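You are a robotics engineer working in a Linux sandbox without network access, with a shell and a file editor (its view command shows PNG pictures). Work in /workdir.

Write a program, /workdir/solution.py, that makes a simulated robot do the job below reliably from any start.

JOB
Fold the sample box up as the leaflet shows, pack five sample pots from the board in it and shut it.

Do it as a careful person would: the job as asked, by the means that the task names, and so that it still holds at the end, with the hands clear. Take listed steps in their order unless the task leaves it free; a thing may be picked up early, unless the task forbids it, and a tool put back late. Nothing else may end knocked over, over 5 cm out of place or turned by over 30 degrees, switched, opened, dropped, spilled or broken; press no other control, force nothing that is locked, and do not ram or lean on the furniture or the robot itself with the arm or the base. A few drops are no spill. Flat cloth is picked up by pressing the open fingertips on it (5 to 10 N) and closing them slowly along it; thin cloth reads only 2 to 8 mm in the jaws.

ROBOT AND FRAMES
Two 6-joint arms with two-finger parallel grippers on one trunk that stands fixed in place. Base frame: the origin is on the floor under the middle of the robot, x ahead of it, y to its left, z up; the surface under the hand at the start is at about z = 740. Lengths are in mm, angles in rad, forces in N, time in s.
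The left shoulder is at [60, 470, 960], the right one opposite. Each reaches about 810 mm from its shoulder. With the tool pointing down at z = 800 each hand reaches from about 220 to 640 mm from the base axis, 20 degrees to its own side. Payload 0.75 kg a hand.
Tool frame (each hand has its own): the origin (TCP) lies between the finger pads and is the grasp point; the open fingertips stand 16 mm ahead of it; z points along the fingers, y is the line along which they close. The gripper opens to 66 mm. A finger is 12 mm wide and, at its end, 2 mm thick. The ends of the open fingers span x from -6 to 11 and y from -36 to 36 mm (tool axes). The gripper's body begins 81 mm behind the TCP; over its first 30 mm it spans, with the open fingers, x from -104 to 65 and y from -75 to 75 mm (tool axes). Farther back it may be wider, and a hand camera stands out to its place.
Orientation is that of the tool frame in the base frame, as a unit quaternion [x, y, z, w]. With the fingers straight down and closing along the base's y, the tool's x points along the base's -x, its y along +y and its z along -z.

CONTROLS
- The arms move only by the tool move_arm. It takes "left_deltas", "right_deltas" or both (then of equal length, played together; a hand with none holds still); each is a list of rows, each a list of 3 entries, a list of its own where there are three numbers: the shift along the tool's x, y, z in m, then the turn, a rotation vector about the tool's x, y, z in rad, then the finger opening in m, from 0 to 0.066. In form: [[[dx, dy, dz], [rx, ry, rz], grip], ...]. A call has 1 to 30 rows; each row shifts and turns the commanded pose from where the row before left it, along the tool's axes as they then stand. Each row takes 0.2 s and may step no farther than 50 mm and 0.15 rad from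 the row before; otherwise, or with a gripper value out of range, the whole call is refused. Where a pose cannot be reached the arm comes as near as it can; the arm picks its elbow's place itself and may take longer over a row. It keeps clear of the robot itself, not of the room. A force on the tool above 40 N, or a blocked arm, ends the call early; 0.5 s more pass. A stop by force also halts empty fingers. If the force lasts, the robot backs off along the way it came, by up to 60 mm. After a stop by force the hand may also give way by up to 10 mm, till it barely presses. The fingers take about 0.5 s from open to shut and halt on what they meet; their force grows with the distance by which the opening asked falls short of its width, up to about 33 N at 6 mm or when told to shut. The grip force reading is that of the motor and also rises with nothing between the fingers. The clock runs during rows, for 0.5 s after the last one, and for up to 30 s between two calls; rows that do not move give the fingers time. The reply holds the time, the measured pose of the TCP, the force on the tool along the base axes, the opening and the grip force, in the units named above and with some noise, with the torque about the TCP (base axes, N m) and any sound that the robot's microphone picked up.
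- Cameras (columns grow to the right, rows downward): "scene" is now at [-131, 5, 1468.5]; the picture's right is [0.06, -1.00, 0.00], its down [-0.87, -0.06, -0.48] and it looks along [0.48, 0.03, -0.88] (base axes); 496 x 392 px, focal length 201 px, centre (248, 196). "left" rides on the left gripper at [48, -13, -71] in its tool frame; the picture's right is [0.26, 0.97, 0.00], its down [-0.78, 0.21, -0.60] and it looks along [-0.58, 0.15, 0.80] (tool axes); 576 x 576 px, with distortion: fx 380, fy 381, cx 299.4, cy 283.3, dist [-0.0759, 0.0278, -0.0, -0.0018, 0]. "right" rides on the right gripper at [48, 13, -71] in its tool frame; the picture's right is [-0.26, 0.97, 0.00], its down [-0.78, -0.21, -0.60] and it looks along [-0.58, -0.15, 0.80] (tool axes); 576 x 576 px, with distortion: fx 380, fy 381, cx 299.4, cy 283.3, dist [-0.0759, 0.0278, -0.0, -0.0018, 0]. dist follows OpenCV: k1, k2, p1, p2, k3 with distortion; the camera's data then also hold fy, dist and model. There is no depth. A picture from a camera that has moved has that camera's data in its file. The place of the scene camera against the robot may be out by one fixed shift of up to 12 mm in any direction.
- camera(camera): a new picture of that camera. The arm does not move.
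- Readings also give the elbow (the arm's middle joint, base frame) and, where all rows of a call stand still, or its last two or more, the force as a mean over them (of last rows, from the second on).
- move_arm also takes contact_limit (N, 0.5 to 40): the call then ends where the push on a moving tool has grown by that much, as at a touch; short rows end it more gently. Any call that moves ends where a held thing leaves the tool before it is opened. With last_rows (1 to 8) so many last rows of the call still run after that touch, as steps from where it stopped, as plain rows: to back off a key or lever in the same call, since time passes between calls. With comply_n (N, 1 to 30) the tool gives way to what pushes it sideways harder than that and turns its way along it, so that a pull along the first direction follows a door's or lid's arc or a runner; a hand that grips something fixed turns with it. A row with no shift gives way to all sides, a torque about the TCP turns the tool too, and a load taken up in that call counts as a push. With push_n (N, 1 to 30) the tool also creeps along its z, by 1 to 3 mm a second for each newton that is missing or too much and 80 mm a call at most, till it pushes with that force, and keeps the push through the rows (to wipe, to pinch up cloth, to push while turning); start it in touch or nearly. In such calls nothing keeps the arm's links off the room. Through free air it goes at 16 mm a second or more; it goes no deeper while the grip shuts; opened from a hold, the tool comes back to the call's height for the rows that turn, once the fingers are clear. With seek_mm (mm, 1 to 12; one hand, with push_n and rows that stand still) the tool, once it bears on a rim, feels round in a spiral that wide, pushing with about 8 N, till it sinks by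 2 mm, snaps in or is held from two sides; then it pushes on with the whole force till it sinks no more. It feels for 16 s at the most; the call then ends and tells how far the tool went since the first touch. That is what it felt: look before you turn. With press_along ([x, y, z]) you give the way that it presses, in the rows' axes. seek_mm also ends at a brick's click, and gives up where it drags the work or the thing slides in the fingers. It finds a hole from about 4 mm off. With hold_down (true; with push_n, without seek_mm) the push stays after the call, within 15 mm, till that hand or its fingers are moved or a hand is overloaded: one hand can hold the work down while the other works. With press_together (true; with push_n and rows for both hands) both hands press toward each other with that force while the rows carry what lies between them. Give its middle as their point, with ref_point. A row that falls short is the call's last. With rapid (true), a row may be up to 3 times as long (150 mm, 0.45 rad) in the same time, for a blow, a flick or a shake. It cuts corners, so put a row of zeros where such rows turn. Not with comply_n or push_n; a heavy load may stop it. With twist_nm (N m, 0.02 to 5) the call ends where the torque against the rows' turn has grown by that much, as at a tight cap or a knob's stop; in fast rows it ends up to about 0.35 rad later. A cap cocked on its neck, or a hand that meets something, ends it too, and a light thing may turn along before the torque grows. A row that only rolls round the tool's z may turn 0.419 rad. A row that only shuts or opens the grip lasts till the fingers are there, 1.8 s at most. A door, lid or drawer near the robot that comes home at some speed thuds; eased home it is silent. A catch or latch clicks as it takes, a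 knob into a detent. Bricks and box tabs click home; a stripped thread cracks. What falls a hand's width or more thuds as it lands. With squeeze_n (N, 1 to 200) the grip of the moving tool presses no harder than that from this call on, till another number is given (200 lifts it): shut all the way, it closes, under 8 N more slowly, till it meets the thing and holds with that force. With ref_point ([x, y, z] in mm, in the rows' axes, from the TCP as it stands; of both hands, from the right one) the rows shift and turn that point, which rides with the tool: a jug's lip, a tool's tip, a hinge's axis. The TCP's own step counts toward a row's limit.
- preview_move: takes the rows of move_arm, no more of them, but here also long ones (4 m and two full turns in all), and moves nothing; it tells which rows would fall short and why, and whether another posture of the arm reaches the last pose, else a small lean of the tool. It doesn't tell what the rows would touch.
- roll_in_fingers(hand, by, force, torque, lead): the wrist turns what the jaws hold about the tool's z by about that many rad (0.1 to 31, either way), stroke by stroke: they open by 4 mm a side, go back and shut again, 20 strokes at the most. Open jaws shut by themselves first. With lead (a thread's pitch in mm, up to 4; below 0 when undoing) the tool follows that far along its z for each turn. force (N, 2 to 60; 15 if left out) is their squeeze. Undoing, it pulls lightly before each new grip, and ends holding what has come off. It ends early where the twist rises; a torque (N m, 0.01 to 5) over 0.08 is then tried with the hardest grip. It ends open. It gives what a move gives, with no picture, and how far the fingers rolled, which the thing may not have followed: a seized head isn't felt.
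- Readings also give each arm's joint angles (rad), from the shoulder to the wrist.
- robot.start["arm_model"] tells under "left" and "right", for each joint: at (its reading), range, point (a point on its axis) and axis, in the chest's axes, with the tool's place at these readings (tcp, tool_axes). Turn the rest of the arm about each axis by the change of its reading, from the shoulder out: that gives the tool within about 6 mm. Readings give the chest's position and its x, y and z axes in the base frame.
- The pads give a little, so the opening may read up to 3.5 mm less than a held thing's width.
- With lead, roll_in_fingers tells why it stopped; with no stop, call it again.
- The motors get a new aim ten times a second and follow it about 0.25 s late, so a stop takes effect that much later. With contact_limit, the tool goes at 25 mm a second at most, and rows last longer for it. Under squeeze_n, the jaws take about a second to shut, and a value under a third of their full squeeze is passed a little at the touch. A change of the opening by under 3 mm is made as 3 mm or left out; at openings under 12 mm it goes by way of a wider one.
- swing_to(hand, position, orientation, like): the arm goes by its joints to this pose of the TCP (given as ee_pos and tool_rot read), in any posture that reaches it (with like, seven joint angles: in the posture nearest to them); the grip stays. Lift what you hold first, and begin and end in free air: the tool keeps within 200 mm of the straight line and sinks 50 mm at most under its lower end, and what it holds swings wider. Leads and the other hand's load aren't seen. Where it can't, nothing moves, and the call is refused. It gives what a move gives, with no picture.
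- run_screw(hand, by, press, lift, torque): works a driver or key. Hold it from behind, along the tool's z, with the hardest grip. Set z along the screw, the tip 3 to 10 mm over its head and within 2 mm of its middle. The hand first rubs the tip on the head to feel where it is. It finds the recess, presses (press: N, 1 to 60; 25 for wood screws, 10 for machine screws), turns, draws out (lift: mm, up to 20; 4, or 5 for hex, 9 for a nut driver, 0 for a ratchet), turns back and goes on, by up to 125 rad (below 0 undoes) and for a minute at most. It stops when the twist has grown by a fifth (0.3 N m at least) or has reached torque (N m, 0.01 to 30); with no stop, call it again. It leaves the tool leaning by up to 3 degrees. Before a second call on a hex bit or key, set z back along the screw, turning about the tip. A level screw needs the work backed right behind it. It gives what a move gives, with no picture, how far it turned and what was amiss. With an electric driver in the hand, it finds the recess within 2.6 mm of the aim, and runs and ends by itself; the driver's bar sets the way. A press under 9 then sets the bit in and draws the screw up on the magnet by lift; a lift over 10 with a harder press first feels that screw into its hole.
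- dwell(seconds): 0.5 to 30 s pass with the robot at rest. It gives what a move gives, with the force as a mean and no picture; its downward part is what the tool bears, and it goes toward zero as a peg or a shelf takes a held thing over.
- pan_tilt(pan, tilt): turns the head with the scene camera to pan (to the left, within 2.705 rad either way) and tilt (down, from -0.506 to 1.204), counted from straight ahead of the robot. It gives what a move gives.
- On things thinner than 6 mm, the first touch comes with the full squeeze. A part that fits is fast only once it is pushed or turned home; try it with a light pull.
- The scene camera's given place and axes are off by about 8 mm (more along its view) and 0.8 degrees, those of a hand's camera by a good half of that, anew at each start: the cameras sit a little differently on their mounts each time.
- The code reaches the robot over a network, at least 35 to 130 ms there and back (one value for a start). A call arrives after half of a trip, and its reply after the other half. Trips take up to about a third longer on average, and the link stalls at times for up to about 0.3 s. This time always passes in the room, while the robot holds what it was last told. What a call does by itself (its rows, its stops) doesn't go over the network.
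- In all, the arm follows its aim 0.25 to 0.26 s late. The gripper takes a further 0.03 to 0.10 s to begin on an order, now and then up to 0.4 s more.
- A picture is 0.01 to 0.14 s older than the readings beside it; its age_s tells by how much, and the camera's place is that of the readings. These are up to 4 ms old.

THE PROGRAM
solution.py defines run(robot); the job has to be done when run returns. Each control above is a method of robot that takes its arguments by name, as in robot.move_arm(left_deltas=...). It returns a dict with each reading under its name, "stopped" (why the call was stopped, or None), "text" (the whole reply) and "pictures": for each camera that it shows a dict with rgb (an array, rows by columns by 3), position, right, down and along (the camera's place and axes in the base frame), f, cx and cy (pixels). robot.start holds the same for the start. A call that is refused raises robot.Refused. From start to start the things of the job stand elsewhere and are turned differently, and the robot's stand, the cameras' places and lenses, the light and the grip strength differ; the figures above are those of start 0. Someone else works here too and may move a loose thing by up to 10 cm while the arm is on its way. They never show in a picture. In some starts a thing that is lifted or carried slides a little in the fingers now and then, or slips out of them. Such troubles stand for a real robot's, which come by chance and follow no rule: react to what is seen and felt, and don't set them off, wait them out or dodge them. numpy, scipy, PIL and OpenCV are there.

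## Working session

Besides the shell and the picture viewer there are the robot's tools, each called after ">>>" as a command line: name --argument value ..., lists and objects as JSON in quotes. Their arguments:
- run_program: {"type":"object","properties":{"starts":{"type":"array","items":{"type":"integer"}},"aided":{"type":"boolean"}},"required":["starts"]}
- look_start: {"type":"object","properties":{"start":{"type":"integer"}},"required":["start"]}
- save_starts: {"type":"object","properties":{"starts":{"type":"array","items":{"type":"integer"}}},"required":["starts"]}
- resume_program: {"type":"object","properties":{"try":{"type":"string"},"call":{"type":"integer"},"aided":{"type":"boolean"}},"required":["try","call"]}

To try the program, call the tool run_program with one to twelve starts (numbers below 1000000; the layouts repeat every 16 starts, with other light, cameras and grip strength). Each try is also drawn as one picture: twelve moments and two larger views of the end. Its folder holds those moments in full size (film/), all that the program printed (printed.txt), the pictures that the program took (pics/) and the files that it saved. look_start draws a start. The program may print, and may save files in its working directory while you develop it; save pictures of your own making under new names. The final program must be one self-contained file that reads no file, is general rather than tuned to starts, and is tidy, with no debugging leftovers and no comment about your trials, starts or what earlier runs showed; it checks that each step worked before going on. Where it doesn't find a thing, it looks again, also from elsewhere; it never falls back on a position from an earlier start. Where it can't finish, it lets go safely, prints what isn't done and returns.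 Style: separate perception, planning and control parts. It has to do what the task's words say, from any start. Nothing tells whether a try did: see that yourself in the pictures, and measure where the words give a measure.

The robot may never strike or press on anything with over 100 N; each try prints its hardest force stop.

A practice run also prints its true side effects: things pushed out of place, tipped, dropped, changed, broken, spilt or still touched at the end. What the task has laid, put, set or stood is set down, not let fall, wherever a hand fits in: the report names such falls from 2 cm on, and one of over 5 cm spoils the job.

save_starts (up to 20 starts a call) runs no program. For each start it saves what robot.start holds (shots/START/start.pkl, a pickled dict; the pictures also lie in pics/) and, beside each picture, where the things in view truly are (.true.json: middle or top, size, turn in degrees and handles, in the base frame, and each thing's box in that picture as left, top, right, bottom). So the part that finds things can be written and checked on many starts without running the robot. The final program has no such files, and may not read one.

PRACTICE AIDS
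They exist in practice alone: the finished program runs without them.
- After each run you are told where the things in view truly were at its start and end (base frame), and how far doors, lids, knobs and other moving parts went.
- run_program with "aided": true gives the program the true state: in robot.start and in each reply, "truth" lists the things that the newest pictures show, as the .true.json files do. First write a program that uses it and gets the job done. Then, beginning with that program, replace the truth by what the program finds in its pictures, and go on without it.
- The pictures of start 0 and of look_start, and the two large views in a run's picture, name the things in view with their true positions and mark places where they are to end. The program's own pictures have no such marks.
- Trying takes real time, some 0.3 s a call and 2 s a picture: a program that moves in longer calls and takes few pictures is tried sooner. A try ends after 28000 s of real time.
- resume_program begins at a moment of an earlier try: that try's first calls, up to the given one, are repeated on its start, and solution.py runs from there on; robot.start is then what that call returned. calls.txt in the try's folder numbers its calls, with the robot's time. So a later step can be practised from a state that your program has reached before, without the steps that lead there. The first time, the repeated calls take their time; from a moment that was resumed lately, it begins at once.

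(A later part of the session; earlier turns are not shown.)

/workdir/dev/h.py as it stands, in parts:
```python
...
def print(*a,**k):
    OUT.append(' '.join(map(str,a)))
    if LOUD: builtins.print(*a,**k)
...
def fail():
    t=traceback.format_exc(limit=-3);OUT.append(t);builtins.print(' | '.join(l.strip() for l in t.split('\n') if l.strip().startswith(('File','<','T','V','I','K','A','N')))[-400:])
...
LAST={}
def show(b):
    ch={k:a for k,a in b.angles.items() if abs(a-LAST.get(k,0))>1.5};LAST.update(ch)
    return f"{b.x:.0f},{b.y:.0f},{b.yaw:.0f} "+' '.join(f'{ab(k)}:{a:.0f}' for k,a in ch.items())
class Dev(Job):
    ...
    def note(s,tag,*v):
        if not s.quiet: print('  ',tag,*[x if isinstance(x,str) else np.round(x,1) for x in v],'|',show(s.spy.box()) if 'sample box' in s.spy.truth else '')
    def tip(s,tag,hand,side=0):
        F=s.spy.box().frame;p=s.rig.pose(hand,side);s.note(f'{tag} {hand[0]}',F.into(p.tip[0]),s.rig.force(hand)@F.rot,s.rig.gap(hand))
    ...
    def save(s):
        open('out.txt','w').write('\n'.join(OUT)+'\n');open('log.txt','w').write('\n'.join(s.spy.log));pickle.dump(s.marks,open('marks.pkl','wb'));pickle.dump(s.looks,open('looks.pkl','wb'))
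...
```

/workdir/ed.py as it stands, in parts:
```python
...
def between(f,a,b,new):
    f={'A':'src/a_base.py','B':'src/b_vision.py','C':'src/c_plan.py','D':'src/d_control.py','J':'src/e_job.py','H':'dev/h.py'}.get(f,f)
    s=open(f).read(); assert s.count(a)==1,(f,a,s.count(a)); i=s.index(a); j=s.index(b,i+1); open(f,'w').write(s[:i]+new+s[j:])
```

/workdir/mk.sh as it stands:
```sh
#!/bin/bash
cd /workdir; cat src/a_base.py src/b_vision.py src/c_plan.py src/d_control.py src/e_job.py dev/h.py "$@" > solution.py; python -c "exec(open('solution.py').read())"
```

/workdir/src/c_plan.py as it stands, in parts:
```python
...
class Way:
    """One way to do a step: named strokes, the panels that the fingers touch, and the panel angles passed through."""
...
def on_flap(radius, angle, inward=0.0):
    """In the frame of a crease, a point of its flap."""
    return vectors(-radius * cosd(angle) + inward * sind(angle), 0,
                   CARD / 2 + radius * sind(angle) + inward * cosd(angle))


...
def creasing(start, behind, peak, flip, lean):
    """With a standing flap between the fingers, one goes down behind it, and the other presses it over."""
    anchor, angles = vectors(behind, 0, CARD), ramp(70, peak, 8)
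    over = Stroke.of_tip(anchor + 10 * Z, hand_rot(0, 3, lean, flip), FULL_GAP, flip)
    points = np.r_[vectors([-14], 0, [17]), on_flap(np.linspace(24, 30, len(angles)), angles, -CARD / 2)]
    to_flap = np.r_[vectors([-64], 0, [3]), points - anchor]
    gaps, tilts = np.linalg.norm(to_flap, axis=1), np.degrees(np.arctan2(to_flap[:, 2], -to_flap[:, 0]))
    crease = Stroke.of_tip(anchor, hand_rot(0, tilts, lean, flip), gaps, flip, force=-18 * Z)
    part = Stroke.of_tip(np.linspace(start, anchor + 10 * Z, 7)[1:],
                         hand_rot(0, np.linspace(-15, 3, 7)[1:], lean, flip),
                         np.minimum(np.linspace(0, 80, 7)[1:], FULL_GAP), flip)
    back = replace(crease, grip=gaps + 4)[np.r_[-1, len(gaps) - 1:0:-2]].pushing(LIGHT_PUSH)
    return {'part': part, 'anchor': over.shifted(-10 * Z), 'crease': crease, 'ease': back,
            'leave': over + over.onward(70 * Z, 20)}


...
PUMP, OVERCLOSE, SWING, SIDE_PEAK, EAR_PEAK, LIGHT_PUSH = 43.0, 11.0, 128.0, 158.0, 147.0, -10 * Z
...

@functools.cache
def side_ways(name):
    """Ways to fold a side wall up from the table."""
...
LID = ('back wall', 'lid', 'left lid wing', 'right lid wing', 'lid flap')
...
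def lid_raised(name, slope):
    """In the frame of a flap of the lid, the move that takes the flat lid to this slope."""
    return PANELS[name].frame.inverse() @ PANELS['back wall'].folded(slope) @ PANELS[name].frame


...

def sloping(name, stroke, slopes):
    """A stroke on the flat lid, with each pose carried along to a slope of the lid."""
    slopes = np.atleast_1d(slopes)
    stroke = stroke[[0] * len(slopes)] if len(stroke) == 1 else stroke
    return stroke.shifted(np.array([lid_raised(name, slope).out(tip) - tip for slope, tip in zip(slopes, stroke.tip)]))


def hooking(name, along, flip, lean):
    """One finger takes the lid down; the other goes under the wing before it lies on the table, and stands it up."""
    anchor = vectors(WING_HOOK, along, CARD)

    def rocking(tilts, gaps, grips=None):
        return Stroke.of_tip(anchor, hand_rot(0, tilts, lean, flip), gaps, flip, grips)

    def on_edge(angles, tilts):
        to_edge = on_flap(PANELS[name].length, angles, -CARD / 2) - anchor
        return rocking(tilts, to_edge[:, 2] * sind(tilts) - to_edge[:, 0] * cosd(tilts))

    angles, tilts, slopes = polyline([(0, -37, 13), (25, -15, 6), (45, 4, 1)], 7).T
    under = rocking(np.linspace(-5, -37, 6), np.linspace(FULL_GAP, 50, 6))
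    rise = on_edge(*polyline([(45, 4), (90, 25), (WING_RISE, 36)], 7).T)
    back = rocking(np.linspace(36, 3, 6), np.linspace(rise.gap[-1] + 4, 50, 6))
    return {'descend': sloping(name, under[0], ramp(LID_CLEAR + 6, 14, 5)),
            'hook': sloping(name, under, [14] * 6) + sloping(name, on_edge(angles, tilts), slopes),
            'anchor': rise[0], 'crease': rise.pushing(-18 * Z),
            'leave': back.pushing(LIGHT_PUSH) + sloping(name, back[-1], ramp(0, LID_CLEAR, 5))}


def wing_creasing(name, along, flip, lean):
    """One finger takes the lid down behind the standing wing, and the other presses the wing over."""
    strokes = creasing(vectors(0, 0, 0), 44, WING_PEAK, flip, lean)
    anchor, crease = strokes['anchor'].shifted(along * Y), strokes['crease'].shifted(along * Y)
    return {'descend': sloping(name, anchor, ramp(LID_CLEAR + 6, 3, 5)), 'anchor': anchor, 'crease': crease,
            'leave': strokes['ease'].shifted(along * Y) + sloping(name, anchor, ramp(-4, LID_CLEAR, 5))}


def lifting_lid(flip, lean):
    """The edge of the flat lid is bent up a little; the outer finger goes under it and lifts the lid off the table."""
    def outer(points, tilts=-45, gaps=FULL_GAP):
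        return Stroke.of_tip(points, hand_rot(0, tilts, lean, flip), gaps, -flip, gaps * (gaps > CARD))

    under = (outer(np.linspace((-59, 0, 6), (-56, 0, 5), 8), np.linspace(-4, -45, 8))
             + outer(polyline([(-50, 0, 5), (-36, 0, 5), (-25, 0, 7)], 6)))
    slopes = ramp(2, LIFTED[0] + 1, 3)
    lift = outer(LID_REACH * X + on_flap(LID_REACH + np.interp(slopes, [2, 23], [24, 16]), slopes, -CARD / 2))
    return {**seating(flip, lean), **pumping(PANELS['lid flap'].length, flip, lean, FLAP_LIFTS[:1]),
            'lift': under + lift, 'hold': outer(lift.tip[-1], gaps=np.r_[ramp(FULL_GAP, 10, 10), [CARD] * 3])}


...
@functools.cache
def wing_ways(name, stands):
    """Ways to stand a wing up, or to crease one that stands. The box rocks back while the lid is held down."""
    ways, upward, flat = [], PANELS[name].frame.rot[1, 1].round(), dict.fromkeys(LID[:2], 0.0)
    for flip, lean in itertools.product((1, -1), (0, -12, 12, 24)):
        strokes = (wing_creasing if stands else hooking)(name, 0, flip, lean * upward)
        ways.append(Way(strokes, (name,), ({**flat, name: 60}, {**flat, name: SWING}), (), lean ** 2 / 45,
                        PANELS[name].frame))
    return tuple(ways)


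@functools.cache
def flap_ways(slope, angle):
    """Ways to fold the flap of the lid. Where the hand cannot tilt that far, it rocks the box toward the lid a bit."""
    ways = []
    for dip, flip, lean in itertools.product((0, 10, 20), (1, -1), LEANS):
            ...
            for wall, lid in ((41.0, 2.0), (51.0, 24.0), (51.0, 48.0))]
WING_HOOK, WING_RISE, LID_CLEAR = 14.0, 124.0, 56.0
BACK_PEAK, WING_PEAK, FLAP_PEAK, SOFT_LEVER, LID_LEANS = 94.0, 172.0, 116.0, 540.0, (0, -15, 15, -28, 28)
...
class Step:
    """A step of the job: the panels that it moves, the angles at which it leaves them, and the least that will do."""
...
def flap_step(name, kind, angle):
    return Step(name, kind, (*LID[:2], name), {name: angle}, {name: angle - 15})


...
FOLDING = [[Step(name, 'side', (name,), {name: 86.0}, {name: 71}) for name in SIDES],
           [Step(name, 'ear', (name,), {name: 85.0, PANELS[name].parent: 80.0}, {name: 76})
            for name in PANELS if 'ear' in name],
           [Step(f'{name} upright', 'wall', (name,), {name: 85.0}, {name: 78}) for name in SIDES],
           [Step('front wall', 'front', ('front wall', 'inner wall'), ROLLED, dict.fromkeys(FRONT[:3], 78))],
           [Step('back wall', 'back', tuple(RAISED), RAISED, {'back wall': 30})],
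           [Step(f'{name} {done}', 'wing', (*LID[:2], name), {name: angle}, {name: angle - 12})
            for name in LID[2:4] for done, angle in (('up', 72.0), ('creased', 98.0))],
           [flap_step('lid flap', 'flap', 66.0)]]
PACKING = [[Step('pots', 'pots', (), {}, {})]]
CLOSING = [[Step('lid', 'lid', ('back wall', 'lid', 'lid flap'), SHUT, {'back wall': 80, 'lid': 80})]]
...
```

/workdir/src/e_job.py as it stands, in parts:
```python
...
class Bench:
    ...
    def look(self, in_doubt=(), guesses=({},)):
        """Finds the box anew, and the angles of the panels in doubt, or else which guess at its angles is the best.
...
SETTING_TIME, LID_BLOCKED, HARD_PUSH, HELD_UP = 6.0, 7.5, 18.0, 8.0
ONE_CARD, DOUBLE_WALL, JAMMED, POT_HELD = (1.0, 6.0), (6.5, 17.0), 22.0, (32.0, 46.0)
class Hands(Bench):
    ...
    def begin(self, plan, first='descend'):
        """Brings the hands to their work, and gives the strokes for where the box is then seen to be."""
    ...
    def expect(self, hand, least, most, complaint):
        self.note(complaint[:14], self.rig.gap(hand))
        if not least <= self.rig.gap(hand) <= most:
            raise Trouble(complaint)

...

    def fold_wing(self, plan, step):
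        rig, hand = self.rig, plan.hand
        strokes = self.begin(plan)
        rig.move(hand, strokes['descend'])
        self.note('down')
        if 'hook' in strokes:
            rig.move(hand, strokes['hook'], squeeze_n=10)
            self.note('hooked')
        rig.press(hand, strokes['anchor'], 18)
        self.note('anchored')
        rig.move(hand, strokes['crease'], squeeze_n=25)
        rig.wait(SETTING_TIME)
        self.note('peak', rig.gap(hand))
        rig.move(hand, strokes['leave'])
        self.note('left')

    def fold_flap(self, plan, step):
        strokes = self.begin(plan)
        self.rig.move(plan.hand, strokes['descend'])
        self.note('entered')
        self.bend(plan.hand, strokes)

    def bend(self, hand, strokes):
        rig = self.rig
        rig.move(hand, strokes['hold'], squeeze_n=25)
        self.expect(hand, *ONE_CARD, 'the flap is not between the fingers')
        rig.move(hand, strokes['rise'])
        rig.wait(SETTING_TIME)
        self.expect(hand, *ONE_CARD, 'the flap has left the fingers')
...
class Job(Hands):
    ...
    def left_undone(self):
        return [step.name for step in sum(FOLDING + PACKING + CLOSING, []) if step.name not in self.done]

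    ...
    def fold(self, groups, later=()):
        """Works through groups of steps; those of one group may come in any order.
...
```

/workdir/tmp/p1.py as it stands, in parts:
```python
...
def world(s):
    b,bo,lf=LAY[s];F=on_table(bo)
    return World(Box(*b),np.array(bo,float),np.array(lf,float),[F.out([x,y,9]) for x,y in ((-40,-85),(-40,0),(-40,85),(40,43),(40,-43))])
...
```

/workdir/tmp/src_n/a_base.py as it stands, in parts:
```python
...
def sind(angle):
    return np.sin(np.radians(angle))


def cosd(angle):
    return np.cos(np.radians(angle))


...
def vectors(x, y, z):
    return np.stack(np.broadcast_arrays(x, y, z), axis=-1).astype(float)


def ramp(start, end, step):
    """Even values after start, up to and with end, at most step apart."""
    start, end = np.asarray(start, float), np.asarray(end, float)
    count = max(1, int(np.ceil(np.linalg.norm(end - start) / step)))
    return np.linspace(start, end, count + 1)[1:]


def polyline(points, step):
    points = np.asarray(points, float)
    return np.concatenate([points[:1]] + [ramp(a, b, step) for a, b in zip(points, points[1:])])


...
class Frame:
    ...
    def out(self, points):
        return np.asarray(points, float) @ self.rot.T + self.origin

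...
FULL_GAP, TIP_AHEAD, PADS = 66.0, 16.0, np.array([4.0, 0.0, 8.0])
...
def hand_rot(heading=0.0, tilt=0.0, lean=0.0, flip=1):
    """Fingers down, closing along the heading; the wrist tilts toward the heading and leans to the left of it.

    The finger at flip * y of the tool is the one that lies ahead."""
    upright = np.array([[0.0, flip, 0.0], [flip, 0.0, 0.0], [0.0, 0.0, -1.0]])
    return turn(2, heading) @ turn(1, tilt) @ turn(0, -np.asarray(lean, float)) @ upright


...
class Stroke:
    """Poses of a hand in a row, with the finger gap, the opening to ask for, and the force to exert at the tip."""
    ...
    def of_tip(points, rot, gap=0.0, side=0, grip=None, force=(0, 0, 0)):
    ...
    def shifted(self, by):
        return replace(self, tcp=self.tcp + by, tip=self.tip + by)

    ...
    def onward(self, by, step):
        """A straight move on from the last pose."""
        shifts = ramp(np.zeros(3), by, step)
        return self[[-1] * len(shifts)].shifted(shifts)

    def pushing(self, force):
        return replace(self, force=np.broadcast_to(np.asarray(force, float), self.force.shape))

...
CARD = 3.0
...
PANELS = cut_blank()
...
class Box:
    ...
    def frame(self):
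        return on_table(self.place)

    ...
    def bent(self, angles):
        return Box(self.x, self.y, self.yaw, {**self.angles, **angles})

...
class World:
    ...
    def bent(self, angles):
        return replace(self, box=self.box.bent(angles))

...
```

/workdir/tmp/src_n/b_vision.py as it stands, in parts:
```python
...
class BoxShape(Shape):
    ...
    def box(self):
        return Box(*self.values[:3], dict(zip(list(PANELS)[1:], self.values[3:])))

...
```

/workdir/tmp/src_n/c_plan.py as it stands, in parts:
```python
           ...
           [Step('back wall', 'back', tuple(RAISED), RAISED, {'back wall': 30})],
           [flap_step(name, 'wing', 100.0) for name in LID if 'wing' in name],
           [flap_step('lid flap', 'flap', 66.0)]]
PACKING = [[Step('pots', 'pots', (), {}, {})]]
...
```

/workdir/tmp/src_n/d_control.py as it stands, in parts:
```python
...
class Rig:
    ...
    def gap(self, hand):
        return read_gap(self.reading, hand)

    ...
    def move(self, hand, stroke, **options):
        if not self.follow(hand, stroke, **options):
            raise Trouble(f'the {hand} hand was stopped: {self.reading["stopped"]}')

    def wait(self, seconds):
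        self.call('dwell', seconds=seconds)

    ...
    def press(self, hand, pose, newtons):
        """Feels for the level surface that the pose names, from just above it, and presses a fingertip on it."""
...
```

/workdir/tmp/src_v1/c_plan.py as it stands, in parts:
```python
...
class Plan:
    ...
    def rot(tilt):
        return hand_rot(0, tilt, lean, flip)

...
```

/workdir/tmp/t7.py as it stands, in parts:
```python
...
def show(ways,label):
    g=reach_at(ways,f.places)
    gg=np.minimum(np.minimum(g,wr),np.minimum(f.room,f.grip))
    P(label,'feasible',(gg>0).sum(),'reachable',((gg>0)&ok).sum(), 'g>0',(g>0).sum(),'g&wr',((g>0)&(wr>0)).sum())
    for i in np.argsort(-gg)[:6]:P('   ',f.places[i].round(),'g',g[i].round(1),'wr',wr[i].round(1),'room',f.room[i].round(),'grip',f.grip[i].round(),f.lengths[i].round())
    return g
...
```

View /workdir/runs/128_start100/film.png

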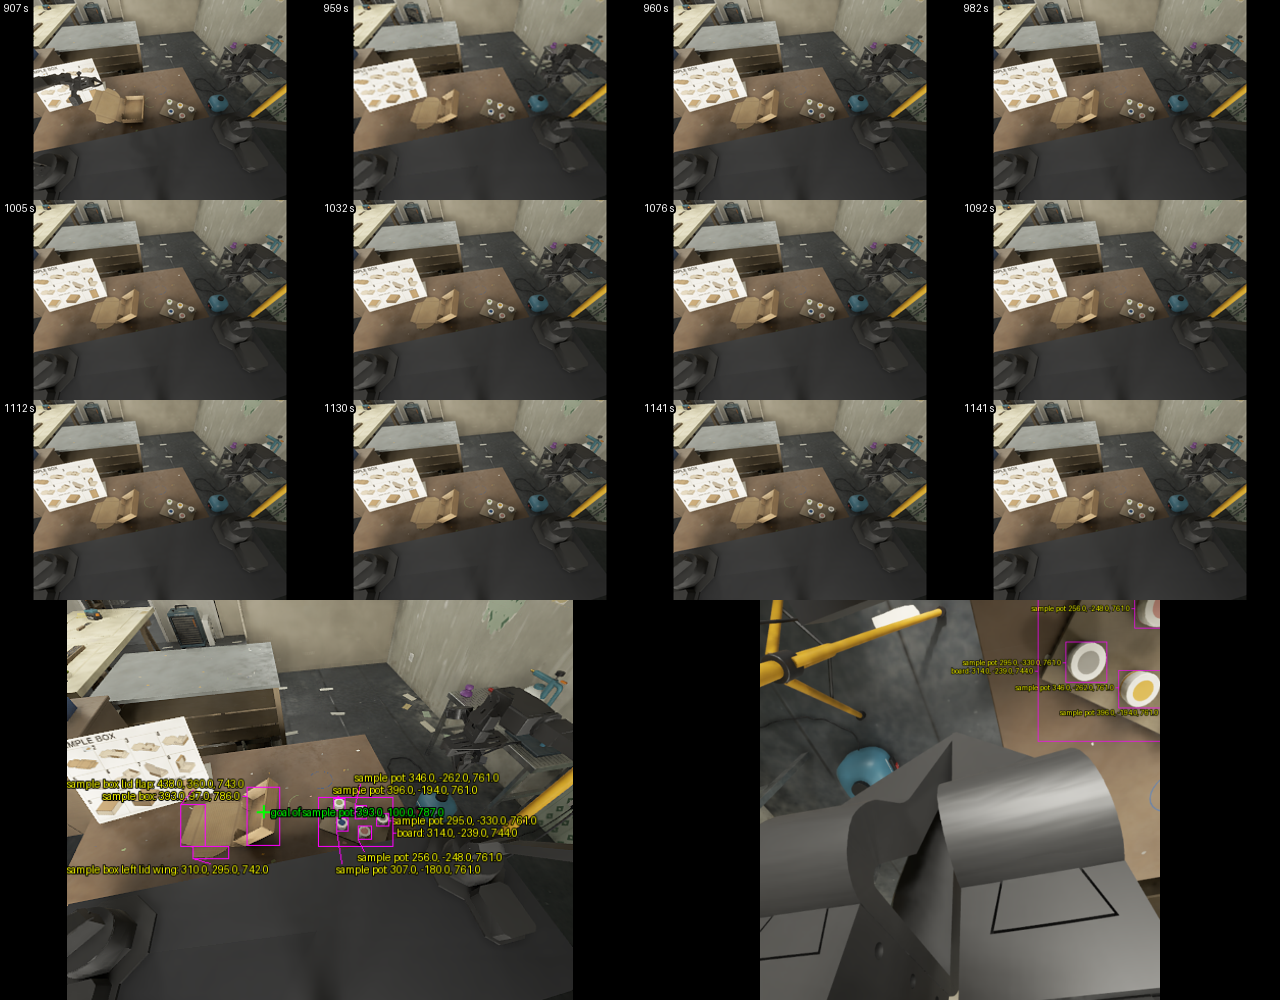

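```bash
cd /workdir && cat > tmp/e.py <<'EOF'
import sys; sys.path.insert(0,'tmp'); from ed import *
between('C','def sloping(name','def lifting_lid', '''def sloping(name, stroke, slopes):
    """A stroke on the flat lid, with each pose carried along to a slope of the lid."""
    stroke = stroke[[0] * len(slopes)] if len(stroke) == 1 else stroke
    return stroke.shifted(np.array([lid_raised(name, slope).out(tip) - tip for slope, tip in zip(slopes, stroke.tip)]))


def hooking(name, flip, lean):
    """One finger takes the lid down; the other goes under the wing before it lies on the table, and stands it up."""
    anchor = vectors(WING_HOOK, 0, CARD)

    def rocking(tilts, gaps):
        return Stroke.of_tip(anchor, hand_rot(0, tilts, lean, flip), gaps, flip)

    def on_edge(angles, tilts):
        to_edge = on_flap(PANELS[name].length, angles, -CARD / 2) - anchor
        return rocking(tilts, to_edge[:, 2] * sind(tilts) - to_edge[:, 0] * cosd(tilts))

    angles, tilts, slopes = polyline([(0, -37, 20), (0, -37, 13), (25, -15, 6), (45, 4, 1)], 7).T
    under = rocking(np.linspace(-5, -37, 6), np.linspace(FULL_GAP, 50, 6))
    rise = on_edge(*polyline([(45, 4), (90, 25), (WING_RISE, 36)], 7).T)
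    back = rocking(np.linspace(36, 3, 6), np.linspace(rise.gap[-1] + 4, FULL_GAP, 6))
    return {'descend': sloping(name, under[0], np.r_[ramp(LID_CLEAR + 6, 34, 5), ramp(34, 26, 2)]),
            'hook': sloping(name, under, [26] * 6) + sloping(name, on_edge(angles, tilts), slopes),
            'first anchor': rise[0], 'rise': rise.pushing(-18 * Z),
            'part': back.pushing(LIGHT_PUSH) + back.onward(10 * Z, 5) + back.shifted(10 * Z).onward(30 * X, 10)}


def rocking_back(name, flip, lean):
    """The fingers take the wing that stands, and lift the lid by it till the base is on the table again."""
    take = Stroke.of_tip(np.linspace((11, 0, 13), on_flap(18, 97), 4), hand_rot(0, 7, lean, flip), FULL_GAP)
    slopes = ramp(0, ROCKED, 3)
    held = Stroke.of_tip(take.tip[-1], hand_rot(0, 7, lean - 0.5 * slopes * PANELS[name].frame.rot[1, 1], flip))
    rock = sloping(name, held, slopes)
    opened = rock[[-1] * 3].opened(34)
    return {'take': take + take[[-1] * 5].opened(0), 'rock': rock, 'leave': opened + opened.onward(60 * Z, 20)}


''')
between('C','def wing_ways(name','@functools.cache\ndef flap_ways','''def wing_ways(name, stands):
    """Ways to stand a wing up and to crease it. The table has to back the lid, so the box is rocked onto it."""
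    ways, upward, flat = [], PANELS[name].frame.rot[1, 1].round(), dict.fromkeys(LID[:2], 0.0)
    for flip, lean in itertools.product((1, -1), upward * np.array([0, -12, 12, 24])):
        pressing = creasing(vectors(0, 0, 0), WING_HOOK + 30, WING_PEAK, flip, lean)
        strokes = ({'descend': sloping(name, pressing['anchor'], ramp(LID_CLEAR + 6, 3, 3))} if stands
                   else hooking(name, flip, lean))
        strokes.update({name: pressing[name] for name in ('anchor', 'crease', 'ease')})
        ways.append(Way({**strokes, **rocking_back(name, flip, lean)}, (name,),
                        ({**flat, name: 60}, {**flat, name: SWING}), (), lean ** 2 / 45, PANELS[name].frame))
    return tuple(ways)


''')
sub('C','WING_HOOK, WING_RISE, LID_CLEAR = 14.0, 124.0, 56.0','WING_HOOK, WING_RISE, LID_CLEAR, ROCKED = 14.0, 124.0, 56.0, 35.0')
sub('C',"""           [Step(f'{name} {done}', 'wing', (*LID[:2], name), {name: angle}, {name: angle - 12})
            for name in LID[2:4] for done, angle in (('up', 72.0), ('creased', 98.0))],
""","""           [flap_step(name, 'wing', 100.0) for name in LID if 'wing' in name],
""")
sub('C',"""'crease': crease, 'ease': back,
            'leave': over + over.onward(70 * Z, 20)}""","""'crease': crease, 'ease': back + over,
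            'leave': over.onward(70 * Z, 20)}""")
between('J','    def fold_wing(self','    def fold_flap','''    def fold_wing(self, plan, step):
        rig, hand = self.rig, plan.hand
        strokes = self.begin(plan)
        rig.move(hand, strokes['descend'])
        self.note('down')
        if 'hook' in strokes:
            rig.move(hand, strokes['hook'], squeeze_n=10)
            self.note('hooked')
            rig.press(hand, strokes['first anchor'], 18)
            rig.move(hand, strokes['rise'], squeeze_n=25)
            rig.wait(SETTING_TIME)
            self.note('risen', rig.gap(hand))
            rig.move(hand, strokes['part'])
            self.note('parted')
        rig.press(hand, strokes['anchor'], 18)
        rig.move(hand, strokes['crease'], squeeze_n=25)
        rig.wait(SETTING_TIME)
        self.note('peak', rig.gap(hand))
        rig.move(hand, strokes['ease'])
        self.note('eased')
        rig.move(hand, strokes['take'], squeeze_n=8)
        self.expect(hand, *ONE_CARD, 'the wing is not between the fingers')
        rig.move(hand, strokes['rock'])
        self.note('rocked')
        rig.move(hand, strokes['leave'])
        self.note('left')

''')
sub('H','''def show(b):''','''def show(b,z=None):''')
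sub('H','''f"{b.x:.0f},{b.y:.0f},{b.yaw:.0f} "+''','''f"{b.x:.0f},{b.y:.0f},{b.yaw:.0f} "+(f'^{z-741:.0f} ' if z and z>743 else '')+''')
sub('H','''for x in v],'|',show(s.spy.box()) if''','''for x in v],'|',show(s.spy.box(),s.spy.truth['sample box']['centre'][2]) if''')
EOF
python -c "exec(open('tmp/e.py').read())"
cat > dev/l7.py <<'EOF'
MOST_TROUBLES=0
class Dev7(Dev):
    def check(s,step):
        s.world=s.world.bent(step.result)
        s.look({},({},{}))
        t=s.spy.box()
        s.note('true',*[t.angles[n] for n in LID])
        s.world=s.world.bent({n:t.angles[n] for n in LID})
def run(robot):
    j=Dev7(robot);t=time.time()
    try: j.fold(FOLDING,PACKING+CLOSING)
    except Exception: fail()
    finally:
        builtins.print(len(j.done),'done',j.troubles,'troubles',j.left_undone()[:1],f'{time.time()-t:.0f}s');j.save()
EOF
./mk.sh dev/l7.py
```

```text
(no output)
```

>>> resume_program --try "123_start100" --call 345 --aided true

```text
start 100: the program ran to its end; ended at 936 s after 10 calls; force stops 1, the hardest at 40 N; side effects: sample box lid is still touched; picture: runs/129_start100/film.png
truly, at the start (base frame, mm): sample box middle [350.0, 170.0, 741.0], turned -4.0 degrees; sample pot middle [398.0, -191.0, 761.0], turned 113.0 degrees; sample box inside top [350.0, 171.0, 743.0], turned -4.0 degrees; sample pot middle [347.0, -258.0, 761.0], turned 147.0 degrees; sample pot middle [295.0, -326.0, 761.0], turned -179.0 degrees; sample pot middle [257.0, -244.0, 761.0], turned 164.0 degrees; sample pot middle [309.0, -176.0, 761.0], turned 130.0 degrees; sample box inner wall middle [339.0, 16.0, 741.0], turned to -0.0 degrees (shut 90.0, open 0.0); sample box wall top middle [341.0, 43.0, 741.0], turned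 to -0.0 degrees (shut 90.0, open 0.0); sample box front wall middle [343.0, 71.0, 741.0], turned to -0.0 degrees (shut 90.0, open 0.0); sample box left front ear middle [217.0, 80.0, 741.0], turned to -0.0 degrees (shut 90.0, open 0.0); sample box right front ear middle [468.0, 60.0, 741.0], turned to -0.0 degrees (shut 90.0, open 0.0); sample box left side middle [225.0, 179.0, 741.0], turned to 0.0 degrees (shut 90.0, open 0.0); board middle [315.0, -234.0, 744.0], turned 143.0 degrees; sample box right side middle [476.0, 160.0, 741.0], turned to 0.0 degrees (shut 90.0, open 0.0); sample box back wall middle [358.0, 268.0, 741.0], turned to -0.0 degrees (shut 90.0, open 0.0)
truly, at the end (base frame, mm): sample box middle [401.0, 91.0, 785.0], turned -11.0 degrees; sample pot middle [396.0, -194.0, 761.0], turned 114.0 degrees; sample box inside top [401.0, 93.0, 786.0], turned -11.0 degrees; sample pot middle [346.0, -262.0, 761.0], turned 147.0 degrees; sample pot middle [295.0, -330.0, 761.0], turned -179.0 degrees; sample pot middle [256.0, -248.0, 761.0], turned 164.0 degrees; sample pot middle [307.0, -180.0, 761.0], turned 130.0 degrees; sample box left lid wing middle [322.0, 290.0, 749.0], turned to 24.1 degrees (shut 90.0, open 0.0); sample box lid middle [434.0, 266.0, 742.0], turned to -0.0 degrees (shut 90.0, open 0.0); sample box left back ear middle [341.0, 177.0, 762.0], turned to 84.2 degrees (shut 90.0, open 0.0); sample box lid flap middle [450.0, 353.0, 743.0], turned to 4.2 degrees (shut 90.0, open 0.0); sample box back wall middle [416.0, 174.0, 742.0], turned to 36.3 degrees (shut 90.0, open 0.0); sample box left side middle [303.0, 124.0, 805.0], turned to 88.9 degrees (shut 90.0, open 0.0); sample box right back ear middle [488.0, 150.0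, 762.0], turned to 84.7 degrees (shut 90.0, open 0.0); sample box right lid wing middle [548.0, 247.0, 742.0], turned to 0.7 degrees (shut 90.0, open 0.0); sample box left front ear middle [322.0, 63.0, 848.0], turned to 89.6 degrees (shut 90.0, open 0.0)
truly, parts that move: sample box inner wall turns from 90 (shut) to 0 (open) degrees: -0 at the start, -0 to -0 on the way, -0 at the end; sample box wall top turns from 90 (shut) to 0 (open) degrees: -0 at the start, -0 to 81.8 on the way, 81.8 at the end; sample box front wall turns from 90 (shut) to 0 (open) degrees: -0 at the start, -0 to -0 on the way, -0 at the end; sample box left front ear turns from 90 (shut) to 0 (open) degrees: -0 at the start, -0 to 89.6 on the way, 89.6 at the end; sample box right front ear turns from 90 (shut) to 0 (open) degrees: -0 at the start, -0 to -0 on the way, -0 at the end; sample box left side turns from 90 (shut) to 0 (open) degrees: 0 at the start, 0 to 88.9 on the way, 88.9 at the end; sample box right side turns from 90 (shut) to 0 (open) degrees: 0 at the start, 0 to 89.3 on the way, 89.3 at the end; sample box back wall turns from 90 (shut) to 0 (open) degrees: -0 at the start, -0 to 41.9 on the way, 36.3 at the end
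Traceback (most recent call last): | File "solution.py", line 2813, in fold | File "solution.py", line 2618, in fold_wing | File "solution.py", line 2213, in move | <run_path>.Trouble: the left hand was stopped: stopped in row 15 (left hand): the force on the tool passed its limit at 40 N (the readings are from after the stop); the commanded pose is now the measured one
10 done 1 troubles ['left lid wing'] 25s
```

```bash
cd /workdir && grep -v "   fit" runs/129_start100/out.txt | head -70
```

```text
/workdir/runs/128_start100/marks.pkl
resume before left lid wing up 906.9 906.9
  plan left lid wing left 9 3.2
== before left lid wing' call 345 t 907 392,80,-10 RS:89 RFE:90 RBE:86 FW:90 WT:82 IW:97 BW:42 LF:4 LS:89 LFE:90 LBE:85
   down | 392,82,-10 ^16 BW:37
   hooked | 398,93,-10 ^45 LLW:25
      353 move_arm l [322.9 304.6 761.6] F[-1. -0.  6.] g44.4 4
      354 move_arm l [323.  304.9 761.5] F[ 2. -2. 18.] g44.4 2
      355 move_arm l [331.5 295.5 774.2] F[ 2. -1. -1.] g35.9 15
   STOP 355 move_arm stopped in row 15 (left hand): the force on the tool passed its limit at 40 N (the reading
   TROUBLE the left hand was stopped: stopped in row 15 (left hand): the force on the tool passed its limit at 40 N (the readings are from after the stop); the commanded pose is now the measured one | 401,91,-11 ^44 
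Traceback (most recent call last):
  File "solution.py", line 2813, in fold
    getattr(self, 'fold_' + step.kind)(plan, step)
    ~~~~~~~~~~~~~~~~~~~~~~~~~~~~~~~~~~^^^^^^^^^^^^
  File "solution.py", line 2618, in fold_wing
    rig.move(hand, strokes['rise'], squeeze_n=25)
    ~~~~~~~~^^^^^^^^^^^^^^^^^^^^^^^^^^^^^^^^^^^^^
  File "solution.py", line 2213, in move
    raise Trouble(f'the {hand} hand was stopped: {self.reading["stopped"]}')
<run_path>.Trouble: the left hand was stopped: stopped in row 15 (left hand): the force on the tool passed its limit at 40 N (the readings are from after the stop); the commanded pose is now the measured one
```

```bash
cd /workdir && sed -n '/^class BoxShape/,/^def find_pots/p' src/b_vision.py
```

```text
class BoxShape(Shape):
    """The box, with the angle of every panel after its place. Panels in doubt, and what hangs on them, are left out."""

    def __init__(self, box, in_doubt=()):
        super().__init__(np.r_[box.place, list(box.angles.values())])
        self.shown = np.array([not set(lineage(name)) & set(in_doubt) for name in PANELS])

    @property
    def box(self):
        return Box(*self.values[:3], dict(zip(list(PANELS)[1:], self.values[3:])))

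    def frames(self, view):
        return list(self.box.panel_frames().values())

    def edges(self, view):
        frames, eye = self.frames(view), view.frame().origin
        angles = np.r_[90.0, self.values[3:]]
        marked = (np.abs(angles[BLANK_CREASES]) > 30) & self.shown[BLANK_CREASES] & self.shown[BLANK_EDGES.part]
        edges, creased = BLANK_EDGES[marked], BLANK_CREASES[marked] > 0
        raised = np.array([frame.rot[2, 2] < 0.97 or frame.out(PANELS[name].frame.origin)[2] > TABLE_Z + 8
                           for name, frame in zip(PANELS, frames)])[edges.part]
        edges.tone[raised | creased] = UNKNOWN
        edges.points[raised, 2] = CARD / 2
        placed = edges.placed(frames)
        near = placed.points + 5 * unit(eye - placed.points)
        hidden = [solid.hides(eye, near) & (edges.part != part)
                  for part, solid in enumerate(self.box.solids().values()) if self.shown[part]]
        return edges[~np.any(hidden, axis=0)]


class PotShape(Shape):
    """A pot, placed by x, y, an idle yaw and the height of its foot over the table."""

    def frames(self, view):
        return [Frame.flat(*self.values[:2], 0, TABLE_Z + self.values[3])]

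    def edges(self, view):
        circle = np.linspace(0, 360, 36, endpoint=False)
        outward = vectors(cosd(circle), sind(circle), 0)
        rim = Edges(POT_RADIUS * outward + POT_HEIGHT * Z, np.cross(Z, outward), outward,
                    np.tile(WHITE_TONE, (len(circle), 1)), np.zeros(len(circle), int))
        rim.points[outward @ self.frames(view)[0].into(view.frame().origin) > POT_RADIUS, 2] -= POT_LID
        return rim


class Fingers(Shape):
    """The two open fingers of the hand that carries the camera."""

    def frames(self, view):
        return [view.carrier()]

    def edges(self, view):
        lines = []
        for side in (-1, 1):
            inner, outer = vectors([-1.14, 9.12], side * (view.gaps[view.camera] / 2 - 0.18), TIP_AHEAD)
            corners = [inner + vectors(-10.2, 2.4 * side, -30), inner, outer, outer + vectors(5, 10.7 * side, -25)]
            lines.append(Edges.of_outline(corners, 1.6, UNKNOWN, closed=False))
        return lines[0] + lines[1]


class Sighting:
    """One thing in one view: where its edges should show, and where edges do show nearby."""

    def __init__(self, view, shape, screens=()):
        self.view, self.shape, self.screens = view, shape, screens

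    def visible(self):
        edges = self.shape.edges(self.view)
        points, frame = edges.placed(self.shape.frames(self.view)).points, self.view.frame()
        local = frame.into(points)
        seen = local[:, 2] > 20
        if not isinstance(self.shape, Fingers):
            seen &= ~self.view.blind[self.view.index(self.view.project(local))]
        for solid in self.screens:
            seen &= ~solid.hides(frame.origin, points)
        return edges[seen]

    def pixels(self, offset=0.0):
        points = self.edges.placed(self.shape.frames(self.view)).points
        return self.view.project(self.view.frame().into(points + offset))

    def measure(self, reach):
        self.edges = self.visible()
        placed, pixels = self.edges.placed(self.shape.frames(self.view)), self.pixels()
        self.normals = unit(self.pixels(placed.along) - pixels)[:, ::-1] * (1, -1)
        self.normals *= np.sign(((self.pixels(placed.outward) - pixels) * self.normals).sum(-1) + 1e-9)[:, None]
        self.found, self.weights = pixels, np.zeros(len(pixels))
        if not len(pixels):
            return
        steps = np.arange(-reach - 1.5, reach + 1.6, 0.5)
        line = (pixels[:, None] + steps[:, None] * self.normals[:, None]).astype(np.float32)
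        tones = cv2.remap(self.view.tones, line, None, cv2.INTER_LINEAR, borderMode=cv2.BORDER_REPLICATE)
        strength, steps = edge_strength(tones[:, :-4] - tones[:, 4:], self.edges.tone[:, None]), steps[2:-2]
        best = np.argmax((strength * np.exp(-0.5 * (steps / reach) ** 2))[:, 1:-1], axis=1) + 1
        before, peak, after = (strength[np.arange(len(best)), best + k] for k in (-1, 0, 1))
        between = np.clip((before - after) / np.minimum(before + after - 2 * peak, -1e-6) / 2, -1, 1)
        self.found = pixels + (steps[best] + between / 2)[:, None] * self.normals
        self.weights = np.clip(2 * peak / CLEAR_EDGE - 0.3, 0, 1)

    def misses(self):
        return ((self.found - self.pixels()) * self.normals).sum(-1)

    def agreement(self):
        """For each visible point of an edge, how far the picture bears it out."""
        self.measure(4)
        return self.weights * (np.abs(self.misses()) < 2.2)


def adjust(sightings, unknowns, reaches):
    """Changes the unknowns, given as (values, expected values, doubts), till the models' edges match the pictures."""
    free = [(values, i, mean, doubt) for values, means, doubts in unknowns
            for i, (mean, doubt) in enumerate(zip(np.broadcast_to(means, len(values)).tolist(), doubts)) if doubt > 0]
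    for reach in reaches:
        for sighting in sightings:
            sighting.measure(reach)
        misses = np.concatenate([s.misses() for s in sightings])
        weights = np.concatenate([s.weights for s in sightings])
        slopes = np.zeros((len(misses), len(free)))
        for column, (values, i, _, doubt) in enumerate(free):
            values[i] += doubt / 100
            slopes[:, column] = 100 * (misses - np.concatenate([s.misses() for s in sightings]))
            values[i] -= doubt / 100
        astray, step = np.array([(mean - values[i]) / doubt for values, i, mean, doubt in free]), np.zeros(len(free))
        for _ in range(8):
            trust = slopes.T * weights / (1 + ((misses - slopes @ step) / (reach / 4)) ** 2) / 4
            step = np.linalg.solve(trust @ slopes + np.eye(len(free)), trust @ misses + astray)
        for (values, i, _, doubt), change in zip(free, step):
            values[i] += change * doubt


def grid(*axes):
    return np.stack(np.meshgrid(*axes, indexing='ij'), -1).reshape(-1, len(axes))


def around(middle, reach, step):
    return middle + step * np.arange(-round(reach / step), round(reach / step) + 1)


def rate_places(view, shape, places, slack, count=110):
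    """How well the picture shows the thing at each of many places (x, y, yaw), give or take the slack."""
    edges = shape.edges(view).placed(shape.frames(view))
    edges = edges[np.unique(np.linspace(0, len(edges) - 1, count).astype(int))]
    home, camera = on_table(shape.values[:3]), view.frame()
    pairs = [home.into(edges.points + way * slack * edges.outward) for way in (-1, 1)]
    ratings = []
    for some in np.array_split(places, len(places) // 2000 + 1):
        rots, origins = np.swapaxes(turn(2, some[:, 2]), 1, 2), vectors(some[:, :1], some[:, 1:2], TABLE_Z)
        ratings.append(view.match(*(camera.into(points @ rots + origins) for points in pairs), edges.tone))
    return np.concatenate(ratings)


def search(view, shape, places, step, yaw_step):
    """Puts the thing at the best of these places, which lie a step apart; tells how well it shows there."""
    ratings = rate_places(view, shape, places, step)
    best = places[np.argsort(ratings)[-40:]]
    finer = (best[:, None] + grid(*[around(0, s / 2, s / 4) for s in (step, step, yaw_step)])).reshape(-1, 3)
    ratings = rate_places(view, shape, finer, max(step / 2, 3.0), 300)
    shape.values[:3] = finer[np.argmax(ratings)]
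    return ratings.max()


def align(view, shape, reach):
    """Turns a hand's view by up to so many degrees, till the thing shows where it is held to be."""
    edges = Sighting(view, shape).visible().placed(shape.frames(view))
    camera, hand = view.frame(), view.carrier()
    turns = grid(around(0, reach, 0.8), around(0, reach, 0.8), around(0, reach, 2.0))
    rots = Rotation.from_rotvec(turns, degrees=True).as_matrix()
    slack = 0.014 * np.linalg.norm(edges.points - camera.origin, axis=1, keepdims=True)
    inner, outer = (camera.into(edges.points + way * slack * edges.outward) @ rots for way in (-1, 1))
    ratings = view.match(inner, outer, edges.tone)
    rot = view.mounted.rot @ rots[np.argmax(ratings)] @ view.mounted.rot.T
    pivot = hand.into(camera.origin)
    view.nudge[:] = np.r_[pivot - rot @ pivot, np.degrees(to_rotvec(rot))]
    view.blind = view.find_blind()


def match_view(view, shape, screens):
    """Finds how far a hand is from where it reads, from a thing of known place; tells how well the thing then shows."""
    align(view, shape, 7)
    sighting = Sighting(view, shape, screens)
    adjust([sighting], [(view.nudge, 0, (25, 25, 25, 4, 4, 4))], (12, 8, 5, 3))
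    return sighting.agreement().mean()


def find_mount(view):
    """From the sight of its own fingers, finds where a hand's camera sits."""
    fingers, mount = Fingers([]), view.calibrations[view.camera].mount
    sighting = Sighting(view, fingers)
    mount[:] = 0
    sighting.measure(1)
    shifts = grid(around(0, 13, 1), around(0, 12, 1), around(0, 14, 2))
    pixels = view.project(view.mounted.into(sighting.edges.points) - shifts[:, None])
    tones = cv2.GaussianBlur(view.tones, (0, 0), 1.5)
    change = tones[view.index(pixels - 3 * sighting.normals)] - tones[view.index(pixels + 3 * sighting.normals)]
    mount[:3] = shifts[np.argmax(np.minimum(edge_strength(change, UNKNOWN), 0.4).mean(-1))]
    adjust([sighting], [(mount, 0, MOUNT_DOUBT[view.camera])], (8, 5, 3))
    return sighting.agreement().mean()


def calibrate(views, shape):
    """Finds the errors of the arms and cameras, together with the place of the box, from several views of it."""
    calibrations, sightings = views[0].calibrations, [Sighting(view, shape) for view in views]
    unknowns = [(shape.values, shape.values, (30, 30, 10))]
    for camera in sorted({view.camera for view in views}):
        unknowns.append((calibrations[camera].mount, 0, MOUNT_DOUBT[camera]))
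        if camera in HANDS:
            unknowns += [(calibrations[camera].joints, 0, JOINT_DOUBT),
                         (calibrations[camera].shift, 0, (1.5, 1.5, 1.5))]
    for view in views:
        if view.camera in HANDS:
            sightings.append(Sighting(view, Fingers([])))
            unknowns.append((view.nudge, 0, POSE_DOUBT))
    adjust(sightings, unknowns, (5, 4, 3))
    return [s.agreement().mean() for s in sightings]


def find_blank(view):
    shape = BoxShape(Box(400, 0, 0))
    search(view, shape, grid(np.arange(190, 680, 14.0), np.arange(-480, 560, 14.0), np.arange(-180, 180, 6.0)), 14, 6)
    sighting = Sighting(view, shape)
    adjust([sighting], [(shape.values, shape.values, (30, 30, 10))], (3, 2))
    return shape if sighting.agreement().sum() > 130 else None


def find_pots(view, middle, reach, foot, least=0.45):
```

```bash
cd /workdir && sed -n '/^def find_pots/,$p' src/b_vision.py; sed -n '/^def blank_edges/,/^class BoxShape/p' src/b_vision.py | head -80; grep -n "angles" src/*.py | grep -v "c_plan" | cut -c1-170
```

```text
def find_pots(view, middle, reach, foot, least=0.45):
    """The pots that stand at this height near a place, the clearest first."""
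    eye = view.frame().origin
    step = max(2.0, np.linalg.norm(eye - vectors(*middle, TABLE_Z)) / 250)
    places = grid(around(middle[0], reach[0], step), around(middle[1], reach[1], step), [0.0])
    ratings = rate_places(view, PotShape([*middle, 0, foot]), places, 2 + step / 2)
    pots = []
    while ratings.max() > least and len(pots) < 2 * POT_COUNT:
        pot = PotShape([*places[np.argmax(ratings)], foot])
        adjust([Sighting(view, pot)], [(pot.values, pot.values, (5, 5))], (4, 3))
        ratings[np.linalg.norm(places[:, :2] - pot.values[:2], axis=1) < 1.7 * POT_RADIUS] = -1
        pots.append(vectors(*pot.values[:2], TABLE_Z + foot))
    return pots


def board_shape(place):
    corners = vectors(*(np.array([(-1, -1), (1, -1), (1, 1), (-1, 1)]) * BOARD_HALF[:2]).T, 2 * BOARD_HALF[2])
    return Shape(place, Edges.of_outline(corners, 5, BOARD_TONE))


def find_board(view, pots):
    middle = np.median(pots, axis=0)
    shape = board_shape([*middle[:2], 0])
    places = grid(around(middle[0], 60, 6), around(middle[1], 60, 6), np.arange(0, 180, 3.0))
    inside = np.abs(rotate(turn(2, -places[:, 2:]), np.array(pots) - vectors(places[:, :1], places[:, 1:2], 0)))
    carried = (inside[..., :2] < np.array(BOARD_HALF[:2]) - POT_RADIUS / 2).all(-1).sum(-1)
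    search(view, shape, places[carried == carried.max()], 6, 3)
    adjust([Sighting(view, shape, map(pot_solid, pots))], [(shape.values, shape.values, (4, 4, 2))], (2,))
    return shape.values


def refind_board(view, place):
    """The board stays where it was unless it shows clearly better somewhere near."""
    shape = board_shape(place)
    before = search(view, shape, np.array([place]), 6, 3)
    after = search(view, shape, grid(around(place[0], 114, 6), around(place[1], 114, 6), around(place[2], 30, 3)), 6, 3)
    return shape.values if after > before + 0.1 else place


def find_leaflet(view):
    """The place of the leaflet, which faces the robot, or None."""
    shape = Shape([600, 400, -90], Edges.of_outline(LEAFLET_SHEET, 8, WHITE_TONE))
    places = grid(np.arange(300, 950, 16.0), np.arange(-800, 800, 16.0), np.arange(-150, -29, 5.0))
    if search(view, shape, places, 16, 5) < 0.4:
        return None
    adjust([Sighting(view, shape)], [(shape.values, shape.values, (10, 10, 4))], (3, 2))
    return shape.values


def find_world(view, box):
    """The things around the blank, or None if the pots on their board do not show."""
    pots = find_pots(view, *SEARCHED, 2 * BOARD_HALF[2], 0.5)[:POT_COUNT]
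    return World(box, find_board(view, pots), find_leaflet(view), pots) if len(pots) > 2 else None


def fit_box(view, box, screens, reaches=(12, 8, 5, 3), in_doubt=()):
    """Fits a box that is nearly right to a view, and tells how well the view bears it out, from 0 to 1."""
    shape = BoxShape(box, in_doubt)
    sighting = Sighting(view, shape, screens)
    doubts = [6, 6, 2] + [4 * (angle > 10) for angle in box.angles.values()]
    adjust([sighting], [(shape.values, shape.values.copy(), doubts), (view.nudge, 0, POSE_DOUBT)], reaches)
    agreement = sighting.agreement()
    weights = 1 + sighting.edges.tone.any(-1)
    return shape.box, (weights * agreement).sum() / (weights.sum() + 20)


def find_box(view, box, screens, reach, sweep, in_doubt=()):
    """Looks for the box, in the shape that it is held to have, within so many mm and degrees of its last place."""
    shape = BoxShape(box, in_doubt)
    step = np.linalg.norm(view.frame().origin - box.frame.origin) / 60
    yaw_step = step / 2.5
    places = grid(around(box.x, reach, step), around(box.y, reach, step), around(box.yaw, sweep, yaw_step))
    search(view, shape, places, step, yaw_step)
    return fit_box(view, shape.box, screens, (6, 4, 3), in_doubt)


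def find_angles(sights, screens, in_doubt):
    """The angles of the panels in doubt, each given with the most that it can be, from views and the box in them.

    Each panel hangs on the one before it, and the first two are looked for together. An edge of a picture that the
    rest of the box accounts for tells nothing about them."""
    def accounted_for(view, box):
        sighting = Sighting(view, BoxShape(box, in_doubt), screens)
        clear = sighting.agreement() > 0.5
        return cKDTree(sighting.pixels()[clear])

    def support(angles):
        total = 0.0
        for (view, box), known in zip(sights, knowns):
            sighting = Sighting(view, BoxShape(box.bent(angles), names[len(angles):]), screens)
            agreement = sighting.agreement()
            total += (agreement[moving[sighting.edges.part] & (known.query(sighting.pixels())[0] > 4)] - 0.6).sum()
        return total

    names, found, knowns = list(in_doubt), {}, [accounted_for(*sight) for sight in sights]
    moving = np.array([bool(set(names) & set(lineage(name))) for name in PANELS])
    for group in filter(None, (names[:2], names[2:])):
        tried = grid(*(np.arange(0, in_doubt[name], min(2.0 + len(group), 300 / PANELS[name].length))
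                       for name in group))
        found = max(({**found, **dict(zip(group, angles))} for angles in tried), key=support)
    return found
src/a_base.py:4:Lengths are in mm. Joint angles are in rad, all other angles in degrees. The box frame has its origin on the table
src/a_base.py:48:    """Rotation matrices about coordinate axis 0, 1 or 2 for any array of angles in rad."""
src/a_base.py:163:    """Where the links of one arm are, for an array of joint angles."""
src/a_base.py:200:    """Joint angles for tool poses, elbow up and wrist bent down. Beyond its length the arm is stretched out."""
src/a_base.py:389:    angles: dict = field(default_factory=lambda: dict.fromkeys(list(PANELS)[1:], 0.0))
src/a_base.py:400:        return Box(*map(float, place), dict(self.angles))
src/a_base.py:402:    def bent(self, angles):
src/a_base.py:403:        return Box(self.x, self.y, self.yaw, {**self.angles, **angles})
src/a_base.py:408:        for name, angle in self.angles.items():
src/a_base.py:501:    def bent(self, angles):
src/a_base.py:502:        return replace(self, box=self.box.bent(angles))
src/b_vision.py:215:        super().__init__(np.r_[box.place, list(box.angles.values())])
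src/b_vision.py:227:        angles = np.r_[90.0, self.values[3:]]
src/b_vision.py:228:        marked = (np.abs(angles[BLANK_CREASES]) > 30) & self.shown[BLANK_CREASES] & self.shown[BLANK_EDGES.part]
src/b_vision.py:494:    doubts = [6, 6, 2] + [4 * (angle > 10) for angle in box.angles.values()]
src/b_vision.py:511:def find_angles(sights, screens, in_doubt):
src/b_vision.py:512:    """The angles of the panels in doubt, each given with the most that it can be, from views and the box in them.
src/b_vision.py:521:    def support(angles):
src/b_vision.py:524:            sighting = Sighting(view, BoxShape(box.bent(angles), names[len(angles):]), screens)
src/b_vision.py:534:        found = max(({**found, **dict(zip(group, angles))} for angles in tried), key=support)
src/d_control.py:15:    """What is known of one arm: the joint angles ordered and aimed at, and the way that each joint last went."""
src/d_control.py:138:            self.call('swing_to', hand=hand, position=arm.tcp.tolist(), like=list(self.reading[hand + '_joint angles']),
src/e_job.py:106:        """Finds the box anew, and the angles of the panels in doubt, or else which guess at its angles is the best.
src/e_job.py:110:            found = [self.sight(view, self.world.box.bent(angles), reach, sweep, in_doubt) for angles in guesses]
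src/e_job.py:129:        angles = find_angles(sights, self.world.screens(), in_doubt)
src/e_job.py:130:        self.world = self.world.bent({**guesses[np.argmax(votes)], **angles})
src/e_job.py:272:        self.prise(plan, strokes, self.world.box.angles[step.panels[0]])
src/e_job.py:290:        angle = self.world.box.angles[step.panels[0]]
src/e_job.py:313:        wall, top, inner = (self.world.box.angles[name] for name in FRONT[:3])
src/e_job.py:357:            self.prise(plan, levelled, self.world.box.angles['lid flap'])
src/e_job.py:588:            angles = find_angles([(view, seen)], self.world.screens(), step.doubts())
src/e_job.py:589:            seen, self.world = seen.bent(angles), self.world.bent(angles)
src/e_job.py:592:                             else find_angles([(view, seen)], (), {'lid': 112}))
src/e_job.py:593:        self.note('seen', *[seen.angles[name] for name in step.panels])
src/e_job.py:635:                self.note('found', *[self.world.box.angles[name] for name in [*in_doubt, *guesses[0]]])
```

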